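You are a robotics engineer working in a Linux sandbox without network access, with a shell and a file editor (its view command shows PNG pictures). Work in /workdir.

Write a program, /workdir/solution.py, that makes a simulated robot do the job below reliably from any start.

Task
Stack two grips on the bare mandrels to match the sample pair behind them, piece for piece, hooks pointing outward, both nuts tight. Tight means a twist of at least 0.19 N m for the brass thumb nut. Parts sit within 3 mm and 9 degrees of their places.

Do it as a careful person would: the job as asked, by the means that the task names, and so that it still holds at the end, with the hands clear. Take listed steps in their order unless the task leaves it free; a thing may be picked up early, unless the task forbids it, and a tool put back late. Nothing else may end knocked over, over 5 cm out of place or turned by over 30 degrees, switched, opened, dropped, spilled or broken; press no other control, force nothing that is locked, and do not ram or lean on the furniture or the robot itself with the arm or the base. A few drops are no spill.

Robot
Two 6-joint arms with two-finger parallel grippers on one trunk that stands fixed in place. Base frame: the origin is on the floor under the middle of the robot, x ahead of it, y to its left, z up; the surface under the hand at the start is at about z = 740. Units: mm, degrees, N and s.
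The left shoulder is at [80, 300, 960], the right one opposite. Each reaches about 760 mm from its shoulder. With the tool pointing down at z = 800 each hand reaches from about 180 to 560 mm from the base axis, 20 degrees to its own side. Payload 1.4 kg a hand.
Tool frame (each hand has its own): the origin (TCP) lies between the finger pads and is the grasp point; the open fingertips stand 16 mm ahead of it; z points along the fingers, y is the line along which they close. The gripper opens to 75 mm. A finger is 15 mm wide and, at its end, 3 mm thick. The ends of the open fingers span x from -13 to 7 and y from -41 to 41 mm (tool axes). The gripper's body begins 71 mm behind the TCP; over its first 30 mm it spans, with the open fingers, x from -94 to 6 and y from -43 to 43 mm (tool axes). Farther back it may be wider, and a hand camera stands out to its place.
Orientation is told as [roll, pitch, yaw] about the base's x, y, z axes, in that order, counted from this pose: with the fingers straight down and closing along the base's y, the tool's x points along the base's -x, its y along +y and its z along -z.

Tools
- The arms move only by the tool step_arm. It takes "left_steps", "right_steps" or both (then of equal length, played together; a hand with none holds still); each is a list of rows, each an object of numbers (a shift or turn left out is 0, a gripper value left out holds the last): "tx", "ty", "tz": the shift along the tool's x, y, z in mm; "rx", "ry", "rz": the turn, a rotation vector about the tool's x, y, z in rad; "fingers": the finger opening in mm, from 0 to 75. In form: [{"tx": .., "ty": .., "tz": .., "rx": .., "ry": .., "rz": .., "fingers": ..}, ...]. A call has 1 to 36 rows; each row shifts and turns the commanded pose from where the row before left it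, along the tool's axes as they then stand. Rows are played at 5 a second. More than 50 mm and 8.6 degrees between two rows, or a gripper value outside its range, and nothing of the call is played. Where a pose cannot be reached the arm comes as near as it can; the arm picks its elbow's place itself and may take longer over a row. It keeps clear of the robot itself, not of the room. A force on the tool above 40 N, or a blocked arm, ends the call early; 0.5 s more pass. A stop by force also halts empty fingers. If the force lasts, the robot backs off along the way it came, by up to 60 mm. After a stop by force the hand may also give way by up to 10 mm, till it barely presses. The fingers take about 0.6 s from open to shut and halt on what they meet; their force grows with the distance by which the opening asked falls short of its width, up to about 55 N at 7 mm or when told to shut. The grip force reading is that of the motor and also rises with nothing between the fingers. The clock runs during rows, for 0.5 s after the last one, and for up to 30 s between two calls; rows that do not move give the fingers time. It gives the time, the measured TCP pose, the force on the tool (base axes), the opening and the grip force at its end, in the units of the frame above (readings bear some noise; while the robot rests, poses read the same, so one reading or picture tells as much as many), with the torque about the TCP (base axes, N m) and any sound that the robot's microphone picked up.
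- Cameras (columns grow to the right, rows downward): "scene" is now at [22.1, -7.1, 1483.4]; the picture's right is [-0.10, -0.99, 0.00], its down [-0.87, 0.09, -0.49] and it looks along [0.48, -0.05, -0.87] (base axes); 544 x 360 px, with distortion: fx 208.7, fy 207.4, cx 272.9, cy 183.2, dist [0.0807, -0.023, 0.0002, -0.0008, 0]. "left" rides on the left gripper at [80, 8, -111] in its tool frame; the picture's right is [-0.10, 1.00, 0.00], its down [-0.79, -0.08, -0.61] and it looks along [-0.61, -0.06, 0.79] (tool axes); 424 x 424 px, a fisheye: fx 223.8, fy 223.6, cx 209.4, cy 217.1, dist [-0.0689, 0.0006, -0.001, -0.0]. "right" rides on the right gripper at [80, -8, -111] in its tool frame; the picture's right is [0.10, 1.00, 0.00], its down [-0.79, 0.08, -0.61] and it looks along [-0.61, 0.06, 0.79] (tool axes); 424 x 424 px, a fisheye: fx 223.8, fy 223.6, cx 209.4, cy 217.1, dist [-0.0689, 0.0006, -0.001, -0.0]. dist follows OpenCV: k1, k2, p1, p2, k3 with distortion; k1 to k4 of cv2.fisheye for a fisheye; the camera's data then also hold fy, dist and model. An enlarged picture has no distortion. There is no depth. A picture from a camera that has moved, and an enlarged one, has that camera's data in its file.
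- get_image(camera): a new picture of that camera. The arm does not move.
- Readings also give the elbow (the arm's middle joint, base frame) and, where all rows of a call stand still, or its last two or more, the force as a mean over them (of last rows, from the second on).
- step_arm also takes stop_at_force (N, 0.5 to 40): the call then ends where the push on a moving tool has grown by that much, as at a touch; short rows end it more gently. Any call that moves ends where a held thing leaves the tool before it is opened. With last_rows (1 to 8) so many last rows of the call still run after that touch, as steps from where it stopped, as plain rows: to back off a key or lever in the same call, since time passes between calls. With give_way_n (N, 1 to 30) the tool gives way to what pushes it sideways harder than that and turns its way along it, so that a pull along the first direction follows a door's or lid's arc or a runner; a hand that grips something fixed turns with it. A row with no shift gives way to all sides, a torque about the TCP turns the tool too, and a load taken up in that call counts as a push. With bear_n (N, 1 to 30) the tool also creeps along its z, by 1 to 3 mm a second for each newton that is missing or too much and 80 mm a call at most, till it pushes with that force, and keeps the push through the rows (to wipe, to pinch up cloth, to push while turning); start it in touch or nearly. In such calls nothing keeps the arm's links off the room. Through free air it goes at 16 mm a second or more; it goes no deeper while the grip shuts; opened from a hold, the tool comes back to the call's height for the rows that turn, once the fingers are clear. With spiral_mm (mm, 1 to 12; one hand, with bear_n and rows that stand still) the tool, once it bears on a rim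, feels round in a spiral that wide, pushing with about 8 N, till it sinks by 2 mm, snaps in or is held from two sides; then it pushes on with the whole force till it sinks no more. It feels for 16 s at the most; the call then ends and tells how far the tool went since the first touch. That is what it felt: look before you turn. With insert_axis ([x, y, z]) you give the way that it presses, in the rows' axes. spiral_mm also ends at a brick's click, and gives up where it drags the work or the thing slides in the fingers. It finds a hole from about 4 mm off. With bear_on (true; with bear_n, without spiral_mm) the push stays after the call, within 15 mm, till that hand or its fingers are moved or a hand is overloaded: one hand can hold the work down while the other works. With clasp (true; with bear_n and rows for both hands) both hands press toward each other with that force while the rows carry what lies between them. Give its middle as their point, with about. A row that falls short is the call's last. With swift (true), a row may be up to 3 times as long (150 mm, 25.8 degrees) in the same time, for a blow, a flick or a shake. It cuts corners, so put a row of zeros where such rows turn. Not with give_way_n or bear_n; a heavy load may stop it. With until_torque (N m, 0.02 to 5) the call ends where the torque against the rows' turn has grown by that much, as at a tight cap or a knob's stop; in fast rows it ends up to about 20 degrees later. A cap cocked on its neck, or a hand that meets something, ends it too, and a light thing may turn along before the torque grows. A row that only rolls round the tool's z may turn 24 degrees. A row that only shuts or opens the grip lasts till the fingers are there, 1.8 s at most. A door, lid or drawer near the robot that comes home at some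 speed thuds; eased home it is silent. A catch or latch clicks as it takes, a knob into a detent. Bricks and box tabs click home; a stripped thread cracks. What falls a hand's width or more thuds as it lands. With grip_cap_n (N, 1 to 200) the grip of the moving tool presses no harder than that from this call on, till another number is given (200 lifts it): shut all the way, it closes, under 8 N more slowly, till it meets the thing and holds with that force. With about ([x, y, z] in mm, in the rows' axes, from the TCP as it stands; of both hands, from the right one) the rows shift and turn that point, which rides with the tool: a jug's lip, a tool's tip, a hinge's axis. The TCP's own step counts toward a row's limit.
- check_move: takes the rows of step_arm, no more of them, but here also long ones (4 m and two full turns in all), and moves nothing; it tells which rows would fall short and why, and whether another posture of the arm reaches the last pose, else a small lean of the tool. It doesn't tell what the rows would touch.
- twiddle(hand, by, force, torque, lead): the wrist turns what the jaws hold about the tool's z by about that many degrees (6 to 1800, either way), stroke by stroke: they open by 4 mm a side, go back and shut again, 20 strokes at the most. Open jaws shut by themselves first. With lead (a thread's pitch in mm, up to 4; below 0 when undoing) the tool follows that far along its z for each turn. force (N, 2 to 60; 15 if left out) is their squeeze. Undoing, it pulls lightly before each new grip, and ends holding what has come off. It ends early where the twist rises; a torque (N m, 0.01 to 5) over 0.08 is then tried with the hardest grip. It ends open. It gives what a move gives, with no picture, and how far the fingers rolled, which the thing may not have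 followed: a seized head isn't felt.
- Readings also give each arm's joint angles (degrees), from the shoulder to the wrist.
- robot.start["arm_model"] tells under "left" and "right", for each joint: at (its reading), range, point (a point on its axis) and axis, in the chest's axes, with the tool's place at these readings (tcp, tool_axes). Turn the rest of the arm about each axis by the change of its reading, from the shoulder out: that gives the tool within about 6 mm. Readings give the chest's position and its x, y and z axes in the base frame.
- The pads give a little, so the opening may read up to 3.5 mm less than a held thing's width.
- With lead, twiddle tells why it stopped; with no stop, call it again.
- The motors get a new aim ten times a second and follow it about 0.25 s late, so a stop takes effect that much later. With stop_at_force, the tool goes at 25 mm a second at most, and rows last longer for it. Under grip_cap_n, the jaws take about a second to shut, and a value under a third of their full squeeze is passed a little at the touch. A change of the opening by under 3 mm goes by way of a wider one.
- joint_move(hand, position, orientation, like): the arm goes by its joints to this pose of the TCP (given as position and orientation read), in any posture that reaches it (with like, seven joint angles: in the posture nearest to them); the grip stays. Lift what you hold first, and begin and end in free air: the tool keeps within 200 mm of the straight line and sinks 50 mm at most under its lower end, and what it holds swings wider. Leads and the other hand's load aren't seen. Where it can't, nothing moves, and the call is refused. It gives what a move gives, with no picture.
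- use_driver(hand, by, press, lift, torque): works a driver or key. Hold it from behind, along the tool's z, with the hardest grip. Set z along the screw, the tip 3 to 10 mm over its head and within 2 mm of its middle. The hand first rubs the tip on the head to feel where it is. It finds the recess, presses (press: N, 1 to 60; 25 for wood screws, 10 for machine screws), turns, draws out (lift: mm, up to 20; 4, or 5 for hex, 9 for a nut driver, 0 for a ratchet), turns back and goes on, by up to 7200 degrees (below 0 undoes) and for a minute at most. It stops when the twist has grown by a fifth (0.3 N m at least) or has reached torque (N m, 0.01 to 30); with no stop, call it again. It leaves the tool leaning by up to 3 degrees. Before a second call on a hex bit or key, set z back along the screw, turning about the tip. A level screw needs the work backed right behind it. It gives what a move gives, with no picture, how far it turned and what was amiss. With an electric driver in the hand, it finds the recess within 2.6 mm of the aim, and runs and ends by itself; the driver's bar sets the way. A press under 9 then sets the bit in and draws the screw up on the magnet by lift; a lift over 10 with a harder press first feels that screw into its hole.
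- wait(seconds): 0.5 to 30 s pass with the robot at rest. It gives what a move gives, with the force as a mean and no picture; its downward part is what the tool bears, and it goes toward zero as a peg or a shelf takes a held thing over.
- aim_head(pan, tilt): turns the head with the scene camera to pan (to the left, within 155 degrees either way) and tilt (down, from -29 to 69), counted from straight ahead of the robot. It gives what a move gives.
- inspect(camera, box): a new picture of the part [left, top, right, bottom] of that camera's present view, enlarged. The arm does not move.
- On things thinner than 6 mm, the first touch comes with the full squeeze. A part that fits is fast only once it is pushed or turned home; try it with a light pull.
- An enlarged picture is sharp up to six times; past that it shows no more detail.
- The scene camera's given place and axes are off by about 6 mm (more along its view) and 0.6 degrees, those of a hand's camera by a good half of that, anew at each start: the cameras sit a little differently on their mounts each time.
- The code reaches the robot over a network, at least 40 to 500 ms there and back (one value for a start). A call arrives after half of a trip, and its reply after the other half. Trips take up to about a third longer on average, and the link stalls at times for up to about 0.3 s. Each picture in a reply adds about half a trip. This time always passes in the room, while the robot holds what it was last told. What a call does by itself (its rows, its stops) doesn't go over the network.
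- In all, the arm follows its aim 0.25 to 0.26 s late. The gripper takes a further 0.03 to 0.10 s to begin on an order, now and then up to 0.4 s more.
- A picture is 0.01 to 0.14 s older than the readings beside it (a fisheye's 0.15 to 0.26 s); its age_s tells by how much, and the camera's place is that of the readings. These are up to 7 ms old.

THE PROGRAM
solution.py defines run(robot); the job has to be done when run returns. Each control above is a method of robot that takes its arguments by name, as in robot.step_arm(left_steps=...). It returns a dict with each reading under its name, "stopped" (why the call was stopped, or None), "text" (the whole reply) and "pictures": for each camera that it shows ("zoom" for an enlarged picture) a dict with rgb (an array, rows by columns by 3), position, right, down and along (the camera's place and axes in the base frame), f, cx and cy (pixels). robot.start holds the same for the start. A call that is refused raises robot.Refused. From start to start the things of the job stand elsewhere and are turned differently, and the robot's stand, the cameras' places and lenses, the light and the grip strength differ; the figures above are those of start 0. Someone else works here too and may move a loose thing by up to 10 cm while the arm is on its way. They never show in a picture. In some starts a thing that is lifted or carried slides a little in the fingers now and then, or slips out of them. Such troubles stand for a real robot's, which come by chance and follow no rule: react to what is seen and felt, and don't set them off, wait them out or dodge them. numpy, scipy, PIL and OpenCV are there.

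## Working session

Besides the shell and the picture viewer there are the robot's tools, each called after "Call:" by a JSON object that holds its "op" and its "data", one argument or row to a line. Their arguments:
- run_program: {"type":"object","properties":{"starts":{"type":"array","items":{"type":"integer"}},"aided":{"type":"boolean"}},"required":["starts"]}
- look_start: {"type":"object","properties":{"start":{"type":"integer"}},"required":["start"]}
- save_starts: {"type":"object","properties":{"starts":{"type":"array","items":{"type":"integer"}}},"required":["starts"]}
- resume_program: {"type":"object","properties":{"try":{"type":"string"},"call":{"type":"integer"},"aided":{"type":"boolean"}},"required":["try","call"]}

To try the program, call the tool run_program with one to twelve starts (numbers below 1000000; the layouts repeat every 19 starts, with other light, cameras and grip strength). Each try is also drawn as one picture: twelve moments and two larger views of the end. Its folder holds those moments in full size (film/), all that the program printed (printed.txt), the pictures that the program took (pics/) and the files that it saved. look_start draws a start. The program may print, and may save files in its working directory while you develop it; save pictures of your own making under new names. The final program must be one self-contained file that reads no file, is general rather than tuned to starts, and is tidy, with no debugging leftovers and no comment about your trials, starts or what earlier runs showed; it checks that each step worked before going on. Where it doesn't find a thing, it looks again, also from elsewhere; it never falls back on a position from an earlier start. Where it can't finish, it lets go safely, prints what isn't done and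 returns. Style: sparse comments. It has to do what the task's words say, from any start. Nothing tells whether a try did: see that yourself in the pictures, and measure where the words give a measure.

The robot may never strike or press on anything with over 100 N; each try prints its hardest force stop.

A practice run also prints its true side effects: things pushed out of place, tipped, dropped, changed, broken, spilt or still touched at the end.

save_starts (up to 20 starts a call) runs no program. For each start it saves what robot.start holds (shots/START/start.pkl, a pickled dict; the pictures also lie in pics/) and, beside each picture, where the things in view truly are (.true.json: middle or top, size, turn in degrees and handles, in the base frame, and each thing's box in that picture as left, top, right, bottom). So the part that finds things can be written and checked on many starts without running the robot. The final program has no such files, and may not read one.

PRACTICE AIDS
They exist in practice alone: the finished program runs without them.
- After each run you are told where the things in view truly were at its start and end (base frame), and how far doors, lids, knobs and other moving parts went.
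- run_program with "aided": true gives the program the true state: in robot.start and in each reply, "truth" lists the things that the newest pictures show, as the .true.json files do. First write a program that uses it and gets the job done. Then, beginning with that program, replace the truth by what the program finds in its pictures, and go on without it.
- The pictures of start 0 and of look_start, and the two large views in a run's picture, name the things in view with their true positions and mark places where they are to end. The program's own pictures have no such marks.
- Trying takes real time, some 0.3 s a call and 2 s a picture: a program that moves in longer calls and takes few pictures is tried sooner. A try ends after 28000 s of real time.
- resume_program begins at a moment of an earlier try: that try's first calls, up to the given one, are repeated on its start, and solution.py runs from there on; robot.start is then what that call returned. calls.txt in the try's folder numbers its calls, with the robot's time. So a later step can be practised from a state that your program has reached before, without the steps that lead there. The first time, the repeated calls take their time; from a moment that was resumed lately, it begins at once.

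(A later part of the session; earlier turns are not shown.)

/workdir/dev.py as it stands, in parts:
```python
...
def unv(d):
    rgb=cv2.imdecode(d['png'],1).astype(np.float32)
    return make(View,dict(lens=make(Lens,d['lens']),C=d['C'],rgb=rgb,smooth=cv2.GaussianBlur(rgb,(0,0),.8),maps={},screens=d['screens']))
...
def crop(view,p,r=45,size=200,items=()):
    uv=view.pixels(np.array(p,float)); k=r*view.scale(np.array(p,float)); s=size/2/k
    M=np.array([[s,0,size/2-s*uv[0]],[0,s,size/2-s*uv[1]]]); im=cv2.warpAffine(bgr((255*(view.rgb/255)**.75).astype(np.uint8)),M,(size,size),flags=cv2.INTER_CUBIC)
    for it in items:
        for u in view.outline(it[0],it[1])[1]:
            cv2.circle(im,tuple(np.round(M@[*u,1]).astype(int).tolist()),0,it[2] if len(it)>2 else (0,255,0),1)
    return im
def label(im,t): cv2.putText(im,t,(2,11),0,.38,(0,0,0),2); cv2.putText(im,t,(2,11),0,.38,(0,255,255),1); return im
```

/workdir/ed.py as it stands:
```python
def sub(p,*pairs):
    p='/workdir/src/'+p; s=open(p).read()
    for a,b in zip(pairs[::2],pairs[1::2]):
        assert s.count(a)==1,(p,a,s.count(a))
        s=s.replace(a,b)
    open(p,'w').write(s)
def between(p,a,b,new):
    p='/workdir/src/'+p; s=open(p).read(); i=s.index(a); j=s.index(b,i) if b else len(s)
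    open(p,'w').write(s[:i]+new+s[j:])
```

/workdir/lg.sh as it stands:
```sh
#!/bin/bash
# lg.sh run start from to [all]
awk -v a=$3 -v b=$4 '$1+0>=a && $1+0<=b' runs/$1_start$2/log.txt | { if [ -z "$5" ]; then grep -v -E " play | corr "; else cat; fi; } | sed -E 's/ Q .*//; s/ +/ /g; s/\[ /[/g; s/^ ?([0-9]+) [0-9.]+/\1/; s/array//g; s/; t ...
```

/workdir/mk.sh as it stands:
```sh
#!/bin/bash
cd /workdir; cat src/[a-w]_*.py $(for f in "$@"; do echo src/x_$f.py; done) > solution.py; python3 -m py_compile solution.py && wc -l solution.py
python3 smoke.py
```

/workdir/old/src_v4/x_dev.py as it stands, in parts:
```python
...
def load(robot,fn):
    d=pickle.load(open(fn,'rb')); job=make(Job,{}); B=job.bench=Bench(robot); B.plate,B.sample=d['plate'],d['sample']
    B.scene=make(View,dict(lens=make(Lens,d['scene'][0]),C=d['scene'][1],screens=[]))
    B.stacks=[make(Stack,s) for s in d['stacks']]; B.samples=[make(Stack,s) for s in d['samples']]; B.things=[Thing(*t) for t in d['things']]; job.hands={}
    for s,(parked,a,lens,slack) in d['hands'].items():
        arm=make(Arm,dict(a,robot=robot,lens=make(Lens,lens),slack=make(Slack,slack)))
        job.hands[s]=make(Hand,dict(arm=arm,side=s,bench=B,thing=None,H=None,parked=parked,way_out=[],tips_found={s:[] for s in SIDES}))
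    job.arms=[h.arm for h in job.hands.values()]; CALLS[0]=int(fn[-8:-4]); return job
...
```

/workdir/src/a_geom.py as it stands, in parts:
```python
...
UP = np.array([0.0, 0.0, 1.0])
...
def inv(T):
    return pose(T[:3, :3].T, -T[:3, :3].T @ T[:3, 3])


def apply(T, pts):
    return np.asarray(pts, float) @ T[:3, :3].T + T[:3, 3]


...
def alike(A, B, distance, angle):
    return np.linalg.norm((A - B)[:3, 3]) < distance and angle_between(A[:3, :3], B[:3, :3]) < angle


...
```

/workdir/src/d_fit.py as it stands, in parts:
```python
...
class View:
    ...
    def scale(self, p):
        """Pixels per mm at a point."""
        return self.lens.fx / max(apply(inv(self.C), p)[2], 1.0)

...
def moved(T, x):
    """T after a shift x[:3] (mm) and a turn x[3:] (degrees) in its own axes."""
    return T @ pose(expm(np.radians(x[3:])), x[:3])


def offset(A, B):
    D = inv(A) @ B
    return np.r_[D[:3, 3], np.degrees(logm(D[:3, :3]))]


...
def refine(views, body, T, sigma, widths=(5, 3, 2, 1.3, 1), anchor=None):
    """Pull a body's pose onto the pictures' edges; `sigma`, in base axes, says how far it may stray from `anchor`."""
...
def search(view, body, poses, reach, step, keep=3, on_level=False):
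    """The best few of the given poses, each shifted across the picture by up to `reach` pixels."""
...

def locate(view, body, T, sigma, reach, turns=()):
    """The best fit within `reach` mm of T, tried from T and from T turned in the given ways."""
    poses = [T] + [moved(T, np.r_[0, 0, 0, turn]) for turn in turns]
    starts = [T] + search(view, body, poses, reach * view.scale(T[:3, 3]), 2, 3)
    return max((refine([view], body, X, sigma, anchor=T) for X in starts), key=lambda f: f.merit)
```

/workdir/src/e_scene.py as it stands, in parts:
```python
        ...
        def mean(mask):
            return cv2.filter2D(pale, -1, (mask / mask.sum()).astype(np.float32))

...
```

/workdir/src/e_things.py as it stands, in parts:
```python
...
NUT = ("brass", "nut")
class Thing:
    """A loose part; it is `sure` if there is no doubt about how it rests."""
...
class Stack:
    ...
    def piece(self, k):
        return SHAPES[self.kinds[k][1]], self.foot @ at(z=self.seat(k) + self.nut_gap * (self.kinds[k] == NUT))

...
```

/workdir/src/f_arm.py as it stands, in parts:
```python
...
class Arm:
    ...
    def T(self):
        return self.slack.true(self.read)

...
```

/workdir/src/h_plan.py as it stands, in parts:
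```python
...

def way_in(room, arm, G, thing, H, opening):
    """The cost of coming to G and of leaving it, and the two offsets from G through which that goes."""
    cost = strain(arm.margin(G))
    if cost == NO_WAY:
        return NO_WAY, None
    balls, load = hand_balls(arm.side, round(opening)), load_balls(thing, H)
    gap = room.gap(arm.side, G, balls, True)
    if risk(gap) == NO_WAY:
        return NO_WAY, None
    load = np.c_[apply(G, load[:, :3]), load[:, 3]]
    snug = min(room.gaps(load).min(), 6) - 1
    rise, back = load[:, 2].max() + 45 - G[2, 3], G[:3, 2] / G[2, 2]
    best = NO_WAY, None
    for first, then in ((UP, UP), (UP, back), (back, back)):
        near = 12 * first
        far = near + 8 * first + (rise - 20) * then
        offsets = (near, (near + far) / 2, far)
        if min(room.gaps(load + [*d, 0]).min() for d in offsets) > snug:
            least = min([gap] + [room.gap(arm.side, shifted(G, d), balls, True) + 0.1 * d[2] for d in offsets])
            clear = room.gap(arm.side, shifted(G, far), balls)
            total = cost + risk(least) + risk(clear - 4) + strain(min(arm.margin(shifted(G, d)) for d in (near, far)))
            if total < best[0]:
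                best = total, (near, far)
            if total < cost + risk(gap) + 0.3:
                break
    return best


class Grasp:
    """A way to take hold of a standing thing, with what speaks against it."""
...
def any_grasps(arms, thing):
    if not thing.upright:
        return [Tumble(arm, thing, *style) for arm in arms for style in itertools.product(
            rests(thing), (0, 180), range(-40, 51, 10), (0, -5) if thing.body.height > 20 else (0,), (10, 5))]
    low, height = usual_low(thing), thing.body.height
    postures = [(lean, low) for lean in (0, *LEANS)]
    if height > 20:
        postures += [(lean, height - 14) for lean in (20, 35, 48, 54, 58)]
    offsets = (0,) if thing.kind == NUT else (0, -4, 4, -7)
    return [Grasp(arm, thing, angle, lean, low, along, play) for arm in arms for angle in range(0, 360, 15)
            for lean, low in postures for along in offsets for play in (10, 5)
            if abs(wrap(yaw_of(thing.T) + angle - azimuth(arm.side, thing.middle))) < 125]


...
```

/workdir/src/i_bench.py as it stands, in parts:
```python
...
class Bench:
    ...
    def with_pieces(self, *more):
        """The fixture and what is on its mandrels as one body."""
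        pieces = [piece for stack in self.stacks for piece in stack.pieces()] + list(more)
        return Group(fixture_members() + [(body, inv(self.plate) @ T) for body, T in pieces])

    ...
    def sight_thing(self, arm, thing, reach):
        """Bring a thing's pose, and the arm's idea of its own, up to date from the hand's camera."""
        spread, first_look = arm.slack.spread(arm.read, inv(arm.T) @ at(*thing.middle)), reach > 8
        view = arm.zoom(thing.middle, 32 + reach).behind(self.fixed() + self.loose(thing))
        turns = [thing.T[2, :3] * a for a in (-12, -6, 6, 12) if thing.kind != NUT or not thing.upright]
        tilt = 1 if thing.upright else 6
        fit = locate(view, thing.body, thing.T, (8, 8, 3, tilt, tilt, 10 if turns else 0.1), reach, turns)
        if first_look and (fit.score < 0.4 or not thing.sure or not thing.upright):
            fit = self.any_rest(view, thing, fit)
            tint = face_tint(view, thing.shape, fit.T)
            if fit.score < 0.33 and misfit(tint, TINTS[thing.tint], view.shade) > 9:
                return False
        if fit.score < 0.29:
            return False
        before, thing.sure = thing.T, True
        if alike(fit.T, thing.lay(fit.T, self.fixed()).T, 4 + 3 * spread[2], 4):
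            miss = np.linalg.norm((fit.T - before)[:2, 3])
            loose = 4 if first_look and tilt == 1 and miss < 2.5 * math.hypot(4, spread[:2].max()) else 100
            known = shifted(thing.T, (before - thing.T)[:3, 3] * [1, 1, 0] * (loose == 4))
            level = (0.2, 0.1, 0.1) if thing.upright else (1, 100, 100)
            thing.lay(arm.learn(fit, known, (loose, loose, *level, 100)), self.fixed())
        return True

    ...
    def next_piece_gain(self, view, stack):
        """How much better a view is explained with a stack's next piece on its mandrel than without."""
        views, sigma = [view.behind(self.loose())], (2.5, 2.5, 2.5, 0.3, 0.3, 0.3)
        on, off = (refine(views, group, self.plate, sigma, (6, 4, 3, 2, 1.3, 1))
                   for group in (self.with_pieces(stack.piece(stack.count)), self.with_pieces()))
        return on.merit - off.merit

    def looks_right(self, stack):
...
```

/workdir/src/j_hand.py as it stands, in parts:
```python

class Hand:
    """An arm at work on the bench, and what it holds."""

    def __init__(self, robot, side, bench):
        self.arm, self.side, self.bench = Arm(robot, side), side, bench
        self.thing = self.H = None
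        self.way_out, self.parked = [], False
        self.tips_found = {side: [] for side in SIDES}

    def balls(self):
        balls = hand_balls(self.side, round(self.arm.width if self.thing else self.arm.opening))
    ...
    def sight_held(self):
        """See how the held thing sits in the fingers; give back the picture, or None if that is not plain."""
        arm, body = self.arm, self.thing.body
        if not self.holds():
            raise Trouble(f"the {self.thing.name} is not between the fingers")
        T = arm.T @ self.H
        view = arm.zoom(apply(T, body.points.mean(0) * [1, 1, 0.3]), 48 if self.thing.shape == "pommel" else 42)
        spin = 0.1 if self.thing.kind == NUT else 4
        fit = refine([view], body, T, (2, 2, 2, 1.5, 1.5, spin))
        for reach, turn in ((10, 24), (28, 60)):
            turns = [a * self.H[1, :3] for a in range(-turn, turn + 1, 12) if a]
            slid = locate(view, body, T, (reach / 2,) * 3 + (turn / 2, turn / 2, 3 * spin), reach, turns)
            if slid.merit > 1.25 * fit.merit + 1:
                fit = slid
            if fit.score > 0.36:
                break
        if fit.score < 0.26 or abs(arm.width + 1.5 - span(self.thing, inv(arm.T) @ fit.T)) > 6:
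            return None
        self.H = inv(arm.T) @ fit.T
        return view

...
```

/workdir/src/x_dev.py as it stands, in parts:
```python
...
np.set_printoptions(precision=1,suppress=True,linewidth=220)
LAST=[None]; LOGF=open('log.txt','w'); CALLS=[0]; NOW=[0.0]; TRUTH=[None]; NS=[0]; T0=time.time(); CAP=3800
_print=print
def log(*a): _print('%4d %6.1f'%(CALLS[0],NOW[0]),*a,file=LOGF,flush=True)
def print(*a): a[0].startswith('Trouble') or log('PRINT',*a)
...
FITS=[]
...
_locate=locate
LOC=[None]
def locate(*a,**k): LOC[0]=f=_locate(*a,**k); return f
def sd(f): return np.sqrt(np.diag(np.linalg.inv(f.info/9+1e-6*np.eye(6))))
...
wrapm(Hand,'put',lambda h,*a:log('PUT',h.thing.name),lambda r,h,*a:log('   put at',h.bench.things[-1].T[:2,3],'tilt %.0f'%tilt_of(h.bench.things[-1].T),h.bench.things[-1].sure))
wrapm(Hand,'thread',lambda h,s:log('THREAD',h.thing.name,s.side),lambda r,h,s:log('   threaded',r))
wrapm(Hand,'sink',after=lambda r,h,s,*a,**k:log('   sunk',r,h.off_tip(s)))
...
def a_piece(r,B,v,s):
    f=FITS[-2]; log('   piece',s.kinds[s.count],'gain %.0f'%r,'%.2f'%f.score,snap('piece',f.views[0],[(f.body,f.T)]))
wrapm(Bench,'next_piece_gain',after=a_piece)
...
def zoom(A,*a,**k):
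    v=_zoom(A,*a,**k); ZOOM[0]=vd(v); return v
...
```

```bash
cd /workdir && export OMP_NUM_THREADS=1 && python3 - <<'E'
import sys; sys.path.insert(0,'/workdir')
from ed import *
sub('d_fit.py','''def locate(view, body, T, sigma, reach, turns=()):
    """The best fit within `reach` mm of T, tried from T and from T turned in the given ways."""
    poses = [T] + [moved(T, np.r_[0, 0, 0, turn]) for turn in turns]
    starts = [T] + search(view, body, poses, reach * view.scale(T[:3, 3]), 2, 3)
    return max((refine([view], body, X, sigma, anchor=T) for X in starts), key=lambda f: f.merit)
''','''def locate(view, body, T, sigma, reach, turns=(), keep=3):
    """Fits within `reach` mm of T, the best one first, tried from T and from T turned in the given ways."""
    poses = [T] + [moved(T, np.r_[0, 0, 0, turn]) for turn in turns]
    starts = [T] + search(view, body, poses, reach * view.scale(T[:3, 3]), 2, keep)
    return sorted((refine([view], body, X, sigma, anchor=T) for X in starts), key=lambda f: -f.merit)
''')
sub('i_bench.py','10 if turns else 0.1), reach, turns)','10 if turns else 0.1), reach, turns)[0]')
sub('h_plan.py','''def way_in(''','''def pinched(thing, H, width):
    """Whether fingers that far apart can be holding a thing so."""
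    points = apply(H, thing.body.points)
    flanks = points[[points[:, 1].argmin(), points[:, 1].argmax()], 1]
    pad = np.array([[x, z] for x in (-4, 4) for z in (-6, 4, 14)])
    return abs(flanks.mean()) < 4 and abs(np.ptp(flanks) - width - 1.5) < 6 \\
        and spatial.distance.cdist(pad, points[:, ::2]).min() < 6


def way_in(''','''    offsets = (0,) if thing.kind == NUT else (0, -4, 4, -7)
    return [Grasp(arm, thing, angle, lean, low, along, play) for arm in arms for angle in range(0, 360, 15)
            for lean, low in postures for along in offsets for play in (10, 5)
''','''    offsets = (0,) if thing.kind == NUT else (0, 4, -4, -7)
    return [Grasp(arm, thing, angle, lean, low, along, play) for arm in arms for angle in range(0, 360, 15)
            for lean, low in postures for along in offsets[:2 if angle % 180 else 4] for play in (10, 5)
''')
between('j_hand.py','''        spin = 0.1 if self.thing.kind == NUT else 4
''','''        self.H = inv(arm.T) @ fit.T
''','''        fit = fit_held(view, self.thing, arm.T, self.H, arm.width)
        if fit is None:
            return None
''')
sub('j_hand.py','''

class Hand:''','''

def fit_held(view, thing, T, H, width):
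    """The fit of a thing that was held at H by the hand at T and may have slid or turned since, if one is good."""
    spin = 0.1 if thing.kind == NUT else 4
    fit = refine([view], thing.body, T @ H, (2, 2, 2, 1.5, 1.5, spin))
    for reach, turn, keep in ((10, 24, 3), (28, 60, 10)):
        turns = [a * H[1, :3] for a in range(-turn, turn + 1, 12) if a]
        turns += [a * UP for a in (-turn / 2, -turn / 4, turn / 4, turn / 2) if thing.kind != NUT]
        for slid in locate(view, thing.body, T @ H, (reach / 2,) * 3 + (turn / 2, turn / 2, 3 * spin), reach, turns, keep):
            if slid.merit > 1.25 * fit.merit + 1 and pinched(thing, inv(T) @ slid.T, width):
                fit = slid
        if fit.score > 0.44:
            break
    return fit if fit.score > 0.26 and pinched(thing, inv(T) @ fit.T, width) else None


class Hand:''')
E
grep -n -A14 "def sight_held" src/j_hand.py
cat > k57.py <<'E'
from dev import *
import time,re
out=[];n=0
for d in sorted(glob.glob('runs/03[234]_start*'))[int(sys.argv[1])::2]:
    if d.endswith('033_start57'): continue
    for l in open(d+'/log.txt'):
        w=l.split()
        if len(w)>3 and w[2]=='held':
            try: h=pickle.load(open(d+'/k%04d_held.pkl'%int(w[0]),'rb'))
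            except Exception: continue
            th=Thing(h['kind'],np.eye(4)); body=th.body
            if float(w[3])>0.46 and pinched(th,h['H'],h['width']): continue
            view=unv(h['view']); n+=1
            old=refine([view],body,h['T']@h['H'],(1,1,1,1,1,1),(1,1))
            best=fit_held(view,th,h['T'],h['H0'],h['width'])
            if best is None or not alike(best.T,old.T,2.5,4):
                p=apply(h['H'],body.points)
                print(d[5:],w[0],th.name,'old %.2f/%.0f'%(old.score,old.merit),'y %.1f %.1f w %.1f'%(p[:,1].min(),p[:,1].max(),h['width']),best and 'new %.2f/%.0f %s'%(best.score,best.merit,offset(old.T,best.T)),flush=True)
                out.append(label(crop(view,apply(old.T,body.points.mean(0)),40,200,[(body,old.T,(0,0,255))]+([(body,best.T)] if best else [])),d[5:]+' '+w[0]))
print(n)
pickle.dump(out,open('v/o%s.pkl'%sys.argv[1],'wb'))
E
timeout 560 python3 k57.py 0 & timeout 560 python3 k57.py 1; wait
python3 - <<'E'
import pickle,cv2,numpy as np
out=pickle.load(open('/workdir/v/o0.pkl','rb'))+pickle.load(open('/workdir/v/o1.pkl','rb')); out=out[:40]
while len(out)%8: out.append(out[0]*0)
cv2.imwrite('/workdir/v/m.png',np.vstack([np.hstack(out[i:i+8]) for i in range(0,len(out),8)]))
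E
```

```text
82:    def sight_held(self):
83-        """See how the held thing sits in the fingers; give back the picture, or None if that is not plain."""
84-        arm, body = self.arm, self.thing.body
85-        if not self.holds():
86-            raise Trouble(f"the {self.thing.name} is not between the fingers")
87-        T = arm.T @ self.H
88-        view = arm.zoom(apply(T, body.points.mean(0) * [1, 1, 0.3]), 48 if self.thing.shape == "pommel" else 42)
89-        fit = fit_held(view, self.thing, arm.T, self.H, arm.width)
90-        if fit is None:
91-            return None
92-        self.H = inv(arm.T) @ fit.T
93-        return view
94-
95-    def find(self, thing, reach):
96-        if not self.bench.sight_thing(self.arm, thing, reach):
032_start53 1131 pale short block old 0.30/3 y -24.6 15.0 w 36.7 new 0.56/29 [  6.12   2.6    7.97 -17.86 -11.23  -2.6 ]
032_start53 1133 pale short block old 0.43/17 y -19.1 19.3 w 36.6 new 0.63/35 [ 2.56 -5.49  0.26 -5.45 -4.47  4.99]
033_start60 43 pale pommel old 0.08/-16 y -21.6 21.6 w 29.7 new 0.42/16 [  5.91   4.78   0.91   0.15  -0.45 -32.3 ]
033_start60 46 pale pommel old 0.05/-18 y -21.6 21.6 w 29.7 new 0.40/14 [  3.99   6.06   1.75   0.62  -0.1  -33.07]
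033_start62 659 white ring old 0.42/14 y -14.0 17.7 w 29.8 new 0.62/26 [-0.66 -1.22 21.34  5.87 -6.52  0.76]
034_start62 173 white ring old 0.41/11 y -14.3 13.7 w 26.6 new 0.60/19 [ 0.13  2.33 23.48 -5.79 12.37 -0.48]
033_start59 670 pale pommel old 0.08/-14 y -21.5 21.5 w 29.2 new 0.47/20 [  7.62   1.97  -0.91  -1.19   0.66 -27.67]
033_start59 672 pale pommel old 0.11/-11 y -21.5 21.5 w 29.2 new 0.41/16 [  6.07   3.59  -0.78   0.75   0.8  -26.93]
50
034_start63 741 dark pommel old 0.29/3 y -15.3 15.0 w 26.3 new 0.68/38 [ -0.97  -1.12 -16.99  -5.24   9.74  -0.51]
034_start63 743 dark pommel old 0.41/7 y -17.7 14.0 w 26.3 new 0.66/36 [  7.76  -0.08  -7.43  -0.88 -20.62  -3.42]
034_start65 335 black ring old 0.50/17 y -18.5 10.2 w 26.6 None
82
```

View /workdir/v/m.png

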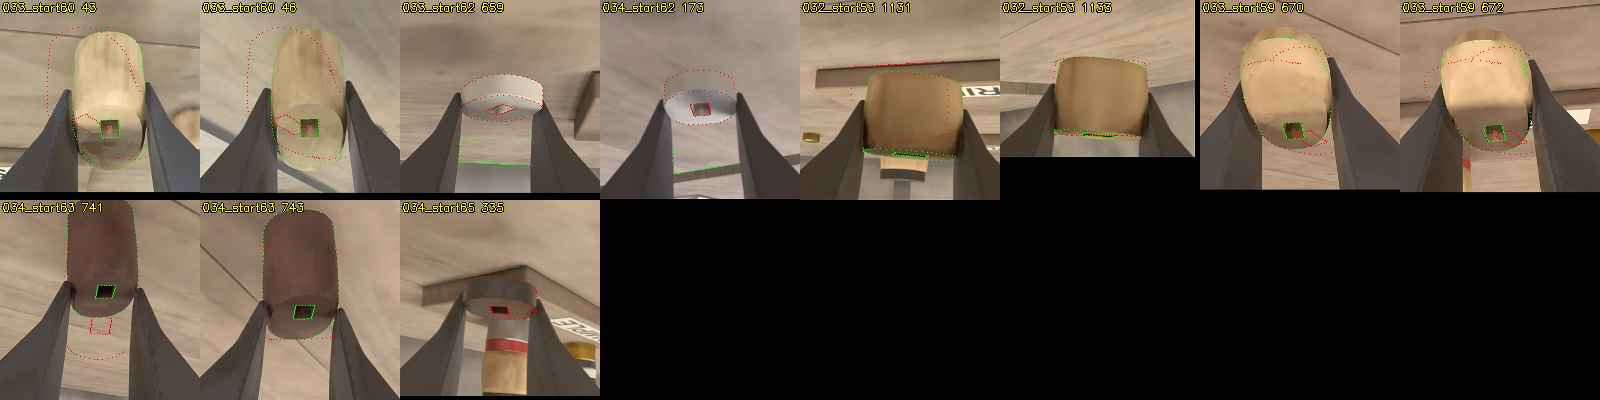

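```bash
cd /workdir && W=130 ./lg.sh 034 65 325 350
```

```text
326 see black ring True 0.64 tilt 1 off [3.5 -6.9 0.6 0.3 0.5 1.8] -> [3. -6.4 1.8] d0100
329 see black ring True 0.49 tilt 0 off [-1.4 -1.3 0.2 -0. 0.2 -0.7] -> [-1.4 -1.3 -0.7] d0101
335 held 0.50 moved [-0.2 -4.2 4.2 0. -0.3 -5.5] d0102
335 PUT black ring
337 held 0.72 moved [0.5 3.4 -3.5 0. 0.2 -0.3] d0103
339 let go [315.1 197.2 740.3]
341 put at [315.1 197.2] tilt 0 True
341 STEP real 798 [4, 3]
341 PICK right black ring [315.1 197.2] 60 (0, 30, 3.0, 0) 10 way (([0., 0., 12.]), ([0. , 0. , 32.9]))
343 see black ring True 0.57 tilt 1 off [-0.4 -1.5 -0.7 -0.2 0.6 -2.8] -> [-0.3 -1.1 -2.8] d0104
345 see black ring True 0.51 tilt 0 off [-0.1 -0.9 -0.5 -0.1 0.4 -0. ] -> [-0.1 -0.7 -0. ] d0105
350 held 0.63 moved [0.7 -0.5 -0. 0. 0.2 0.5] d0106
350 THREAD black ring right
```

```bash
cd /workdir && export OMP_NUM_THREADS=1 && python3 - <<'E'
import sys; sys.path.insert(0,'/workdir')
from ed import *
sub('j_hand.py','for reach, turn, keep in ((10, 24, 3), (28, 60, 10)):','for reach, turn, keep, gain in ((10, 24, 3, 1.25), (28, 60, 10, 2.2)):',
'''        for slid in locate(view, thing.body, T @ H, (reach / 2,) * 3 + (turn / 2, turn / 2, 3 * spin), reach, turns, keep):
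            if slid.merit > 1.25 * fit.merit + 1 and pinched(thing, inv(T) @ slid.T, width):
''','''        sigma = (reach / 2,) * 3 + (turn / 2, turn / 2, 3 * spin)
        for slid in locate(view, thing.body, T @ H, sigma, reach, turns, keep):
            if slid.merit > gain * max(fit.merit, 0) + 1 and pinched(thing, inv(T) @ slid.T, width):
''','if fit.score > 0.44:','if fit.score > 0.39:',
'''        T = arm.T @ self.H
        view = arm.zoom(apply(T, body.points.mean(0) * [1, 1, 0.3]), 48 if self.thing.shape == "pommel" else 42)
''','''        middle = apply(arm.T @ self.H, body.points.mean(0) * [1, 1, 0.3])
        view = arm.zoom(middle, 48 if self.thing.shape == "pommel" else 42)
''')
sub('x_dev.py','def locate(*a,**k): LOC[0]=f=_locate(*a,**k); return f','def locate(*a,**k): f=_locate(*a,**k); LOC[0]=f[0]; return f\n_fh=fit_held\ndef fit_held(*a):\n    f=_fh(*a); LOC[0]=f or LOC[0]; f or log("   HELD NONE"); return f')
E
timeout 560 python3 k57.py 0 & timeout 560 python3 k57.py 1; wait; grep -h " piece " runs/034_start*/log.txt | grep -B0 -v "gain 0 " | awk '{print $(NF-2), $4,$5,$6}' | sort -n | head -30 | tr '\n' ';'
```

```text
032_start53 1131 pale short block old 0.30/3 y -24.6 15.0 w 36.7 new 0.56/29 [  6.12   2.6    7.97 -17.86 -11.23  -2.6 ]
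032_start53 1133 pale short block old 0.43/17 y -19.1 19.3 w 36.6 new 0.63/35 [ 2.56 -5.49  0.26 -5.45 -4.47  4.99]
033_start60 43 pale pommel old 0.08/-16 y -21.6 21.6 w 29.7 new 0.42/16 [  5.91   4.78   0.91   0.15  -0.45 -32.3 ]
033_start60 46 pale pommel old 0.05/-18 y -21.6 21.6 w 29.7 new 0.40/14 [  3.99   6.06   1.75   0.62  -0.1  -33.07]
033_start59 670 pale pommel old 0.08/-14 y -21.5 21.5 w 29.2 new 0.47/20 [  7.62   1.97  -0.91  -1.19   0.66 -27.67]
033_start59 672 pale pommel old 0.11/-11 y -21.5 21.5 w 29.2 new 0.41/16 [  6.07   3.59  -0.78   0.75   0.8  -26.93]
50
034_start63 741 dark pommel old 0.29/3 y -15.3 15.0 w 26.3 new 0.68/38 [ -0.97  -1.12 -16.99  -5.24   9.74  -0.51]
034_start63 743 dark pommel old 0.41/7 y -17.7 14.0 w 26.3 new 0.66/36 [  7.76  -0.08  -7.43  -0.88 -20.62  -3.42]
034_start65 335 black ring old 0.50/17 y -18.5 10.2 w 26.6 None
82
-5 ('brass', 'nut') gain;10 ('black', 'ring') gain;11 ('dark', 'pommel') gain;11 ('red', 'ring') gain;12 ('black', 'ring') gain;12 ('brass', 'ring') gain;13 ('black', 'ring') gain;15 ('brass', 'ring') gain;15 ('brass', 'ring') gain;15 ('red', 'ring') gain;16 ('black', 'ring') gain;16 ('black', 'ring') gain;16 ('brass', 'ring') gain;16 ('brass', 'ring') gain;17 ('black', 'ring') gain;17 ('brass', 'ferrule') gain;17 ('brass', 'ferrule') gain;17 ('brass', 'nut') gain;17 ('steel', 'ferrule') gain;18 ('brass', 'ferrule') gain;18 ('brass', 'ferrule') gain;18 ('steel', 'ferrule') gain;19 ('brass', 'ferrule') gain;19 ('steel', 'ferrule') gain;19 ('steel', 'ferrule') gain;20 ('black', 'ring') gain;20 ('brass', 'ferrule') gain;20 ('brass', 'ferrule') gain;20 ('brass', 'nut') gain;20 ('red', 'ring') gain;awk: cmd. line:1: (FILENAME=- FNR=137) fatal: attempt to access field -1
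```

```bash
cd /workdir && python3 - <<'E'
import sys; sys.path.insert(0,'/workdir')
from ed import *
sub('i_bench.py','''        on, off = (refine(views, group, self.plate, sigma, (6, 4, 3, 2, 1.3, 1))
                   for group in (self.with_pieces(stack.piece(stack.count)), self.with_pieces()))
        return on.merit - off.merit
''','''        groups = self.with_pieces(stack.piece(stack.count)), self.with_pieces()
        starts = [self.plate] + [refine(views, group, self.plate, sigma, (6, 4, 3)).T for group in groups]
        on, off = (max(refine(views, group, T, sigma, (3, 2, 1.3, 1), self.plate).merit for T in starts)
                   for group in groups)
        return on - off
''')
sub('x_dev.py',"f=FITS[-2]; log('   piece'","f=max(FITS[-6:-3],key=lambda f:f.merit); log('   piece'")
import glob,re
for f in sorted(glob.glob('runs/034_start*/log.txt')):
    L=[l for l in open(f).read().splitlines() if ' play ' not in l and ' corr ' not in l]
    for i,l in enumerate(L):
        if 'THREAD brass nut' in l:
            pk=[k for k in L[:i] if 'PICK' in k][-1]; o=[]
            for k in L[i+1:]:
                if 'let go' in k or 'threaded' in k: break
                if re.search('aside|MISS|caught|sunk',k): o.append(re.sub(r' +',' ',k[12:]).replace('aside ','a').replace('True ','').replace('[ ','['))
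            print(f[14:16],pk.split()[3][0],l.split()[-1][0],re.search(r'\(\d+, (\d+)',pk).group(1),''.join(o))
E
```

```text
56 r r 25  a[-1.2 0. ] MISS [-0.9 -0.8] a[-1.5 0.5] MISS [-1.1 -0. ] a[-2. 0.8] MISS [-2.9 0.5] a[-1. 1.2] caught [-0.2 0.4 -10.4] sunk [-1.1 0.4 -11. ]
56 r l 30  a[0. 0.] caught [0.4 -0.3 -9.7] sunk [0.9 0. -10.7]
57 r l 30  a[0. 0.] MISS [-0.7 0.2] a[0.5 -0.2] caught [0.9 -1.6 -8.9] sunk [1.1 -1.7 -10. ]
57 r r 25  a[-1. -0.5] MISS [-0.9 -1.5] a[-1.2 0. ] caught [-1.5 0.5 -10.2] sunk [-1.7 0.6 -10.3]
62 r r 25  a[-2. -0.2] MISS [-1.6 -1.1] a[-2.2 0.2] MISS [-3.5 0.8] a[-2. 0.] MISS [-3. -1.6] a[-1.8 0.2] caught [-2.2 -0.5 -10.7] sunk [-1.9 -0.3 -10.8]
62 l l 25  a[-1.8 -0.5] caught [0.3 -1.1 -8.9] sunk [-0.7 -0.6 -9.5]
63 r r 25  a[-1. -0.5] MISS [0.2 -1.3] a[-1.2 -0.2] MISS [-1.6 -1.5] a[-1.2 0. ] MISS [-0.1 -0.3] a[-1.8 0.2] caught [-0.2 0.6 -10.3] sunk [-1.5 -0. -10.1]
63 r l 30  a[-0.2 0. ] MISS [0. -0.9] a[-0.2 0.5] MISS [-0.2 -0.5] a[-0.5 0.8] caught [1.2 0.4 -9.1] sunk [0.9 0.1 -9.4]
64 l l 25  a[-1. -0.2] MISS [0.4 0.5] a[-1.2 -0.5] caught [-0.1 -0.4 -10. ] sunk [-0.3 -0.5 -10.3]
64 r r 30  a[-0.2 0. ] caught [-0.2 0.6 -10.9] sunk [-1.3 0.4 -11.8]
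65 r r 25  a[-1. 0.2] caught [-0.2 0.5 -10.3] sunk [-0.6 0.5 -10.8]
65 r l 30  a[0. 0.] caught [-0.6 -1.7 -10.2] sunk [0.1 -1.7 -10.9]
66 r r 25  a[-1.2 -0.2] MISS [-1.2 -1.7] a[-1.2 0. ] MISS [-0.7 -1.1] a[-1.5 0.2] caught [-0.4 0.5 -9.6] sunk [-1.7 0.2 -10.2]
66 r l 30  a[0. 0.] caught [-1.4 -0.9 -6.8] sunk [-0.7 -1.5 -12.1]
67 r r 30  a[-0.8 0. ] caught [-1.4 0.7 -10.5] sunk [-1.4 0.7 -10.6]
67 l l 25  a[-1. -0.5] caught [-1.3 -0.3 -9.8] sunk [-1.6 -0.3 -10.3]
68 r l 30  a[0. 0.] caught [0.4 -0. -8.1] sunk [0.6 -1.1 -11.1]
68 r r 25  a[-1.5 -0.8] caught [-0.9 -0.1 -10.8] sunk [-0.7 0.3 -12. ]
69 r l 35  a[0. 0.] caught [-0.2 -1.4 -9.7] sunk [1.2 -0.6 -10.2]
69 r r 30  a[-0.8 0.2] caught [0.8 0.7 -10.2] sunk [0.6 0.5 -10.3]
```

```bash
cd /workdir && cat src/x_slip.py && sed -i 's/CAP=3800/CAP=4800/' src/x_dev.py && ./mk.sh run dev go slip
```

```text
RNG=np.random.default_rng(int(os.getcwd().split('start')[-1]) if 'start' in os.getcwd() else 0); SLIPS=[]
_travel=Hand.travel
def travel(h,T):
    if h.thing and T[2,3]>880 and len(SLIPS)<6 and SLIPS.count(h.thing.kind)<1 and RNG.random()<(0.2 if h.thing.shape=='ring' else 0.55):
        SLIPS.append(h.thing.kind); arm=h.arm; h.leave()
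        if arm.lag>12 or not arm.aim_known: arm.jump(arm.T)
        P=paced(route(h.bench.room(),h.side,arm.T,T,h.balls(),True),arm.T,34); n=min(int(len(P)*RNG.uniform(.3,1.15)),len(P))
        arm.follow(P[:n]); log('SLIP injected',h.thing.name,(arm.T@h.H)[:3,3],n,len(P)); arm.opening=arm.width+6; arm.follow(P[n:n+2] or [T]); arm.set_fingers(0.)
        if n<len(P): raise Trouble('injected')
        return
    _travel(h,T)
Hand.travel=travel
2391 solution.py
undefined: set()
unknown attrs: set()
smoke ok
   0    0.0 /tmp/smoke
```

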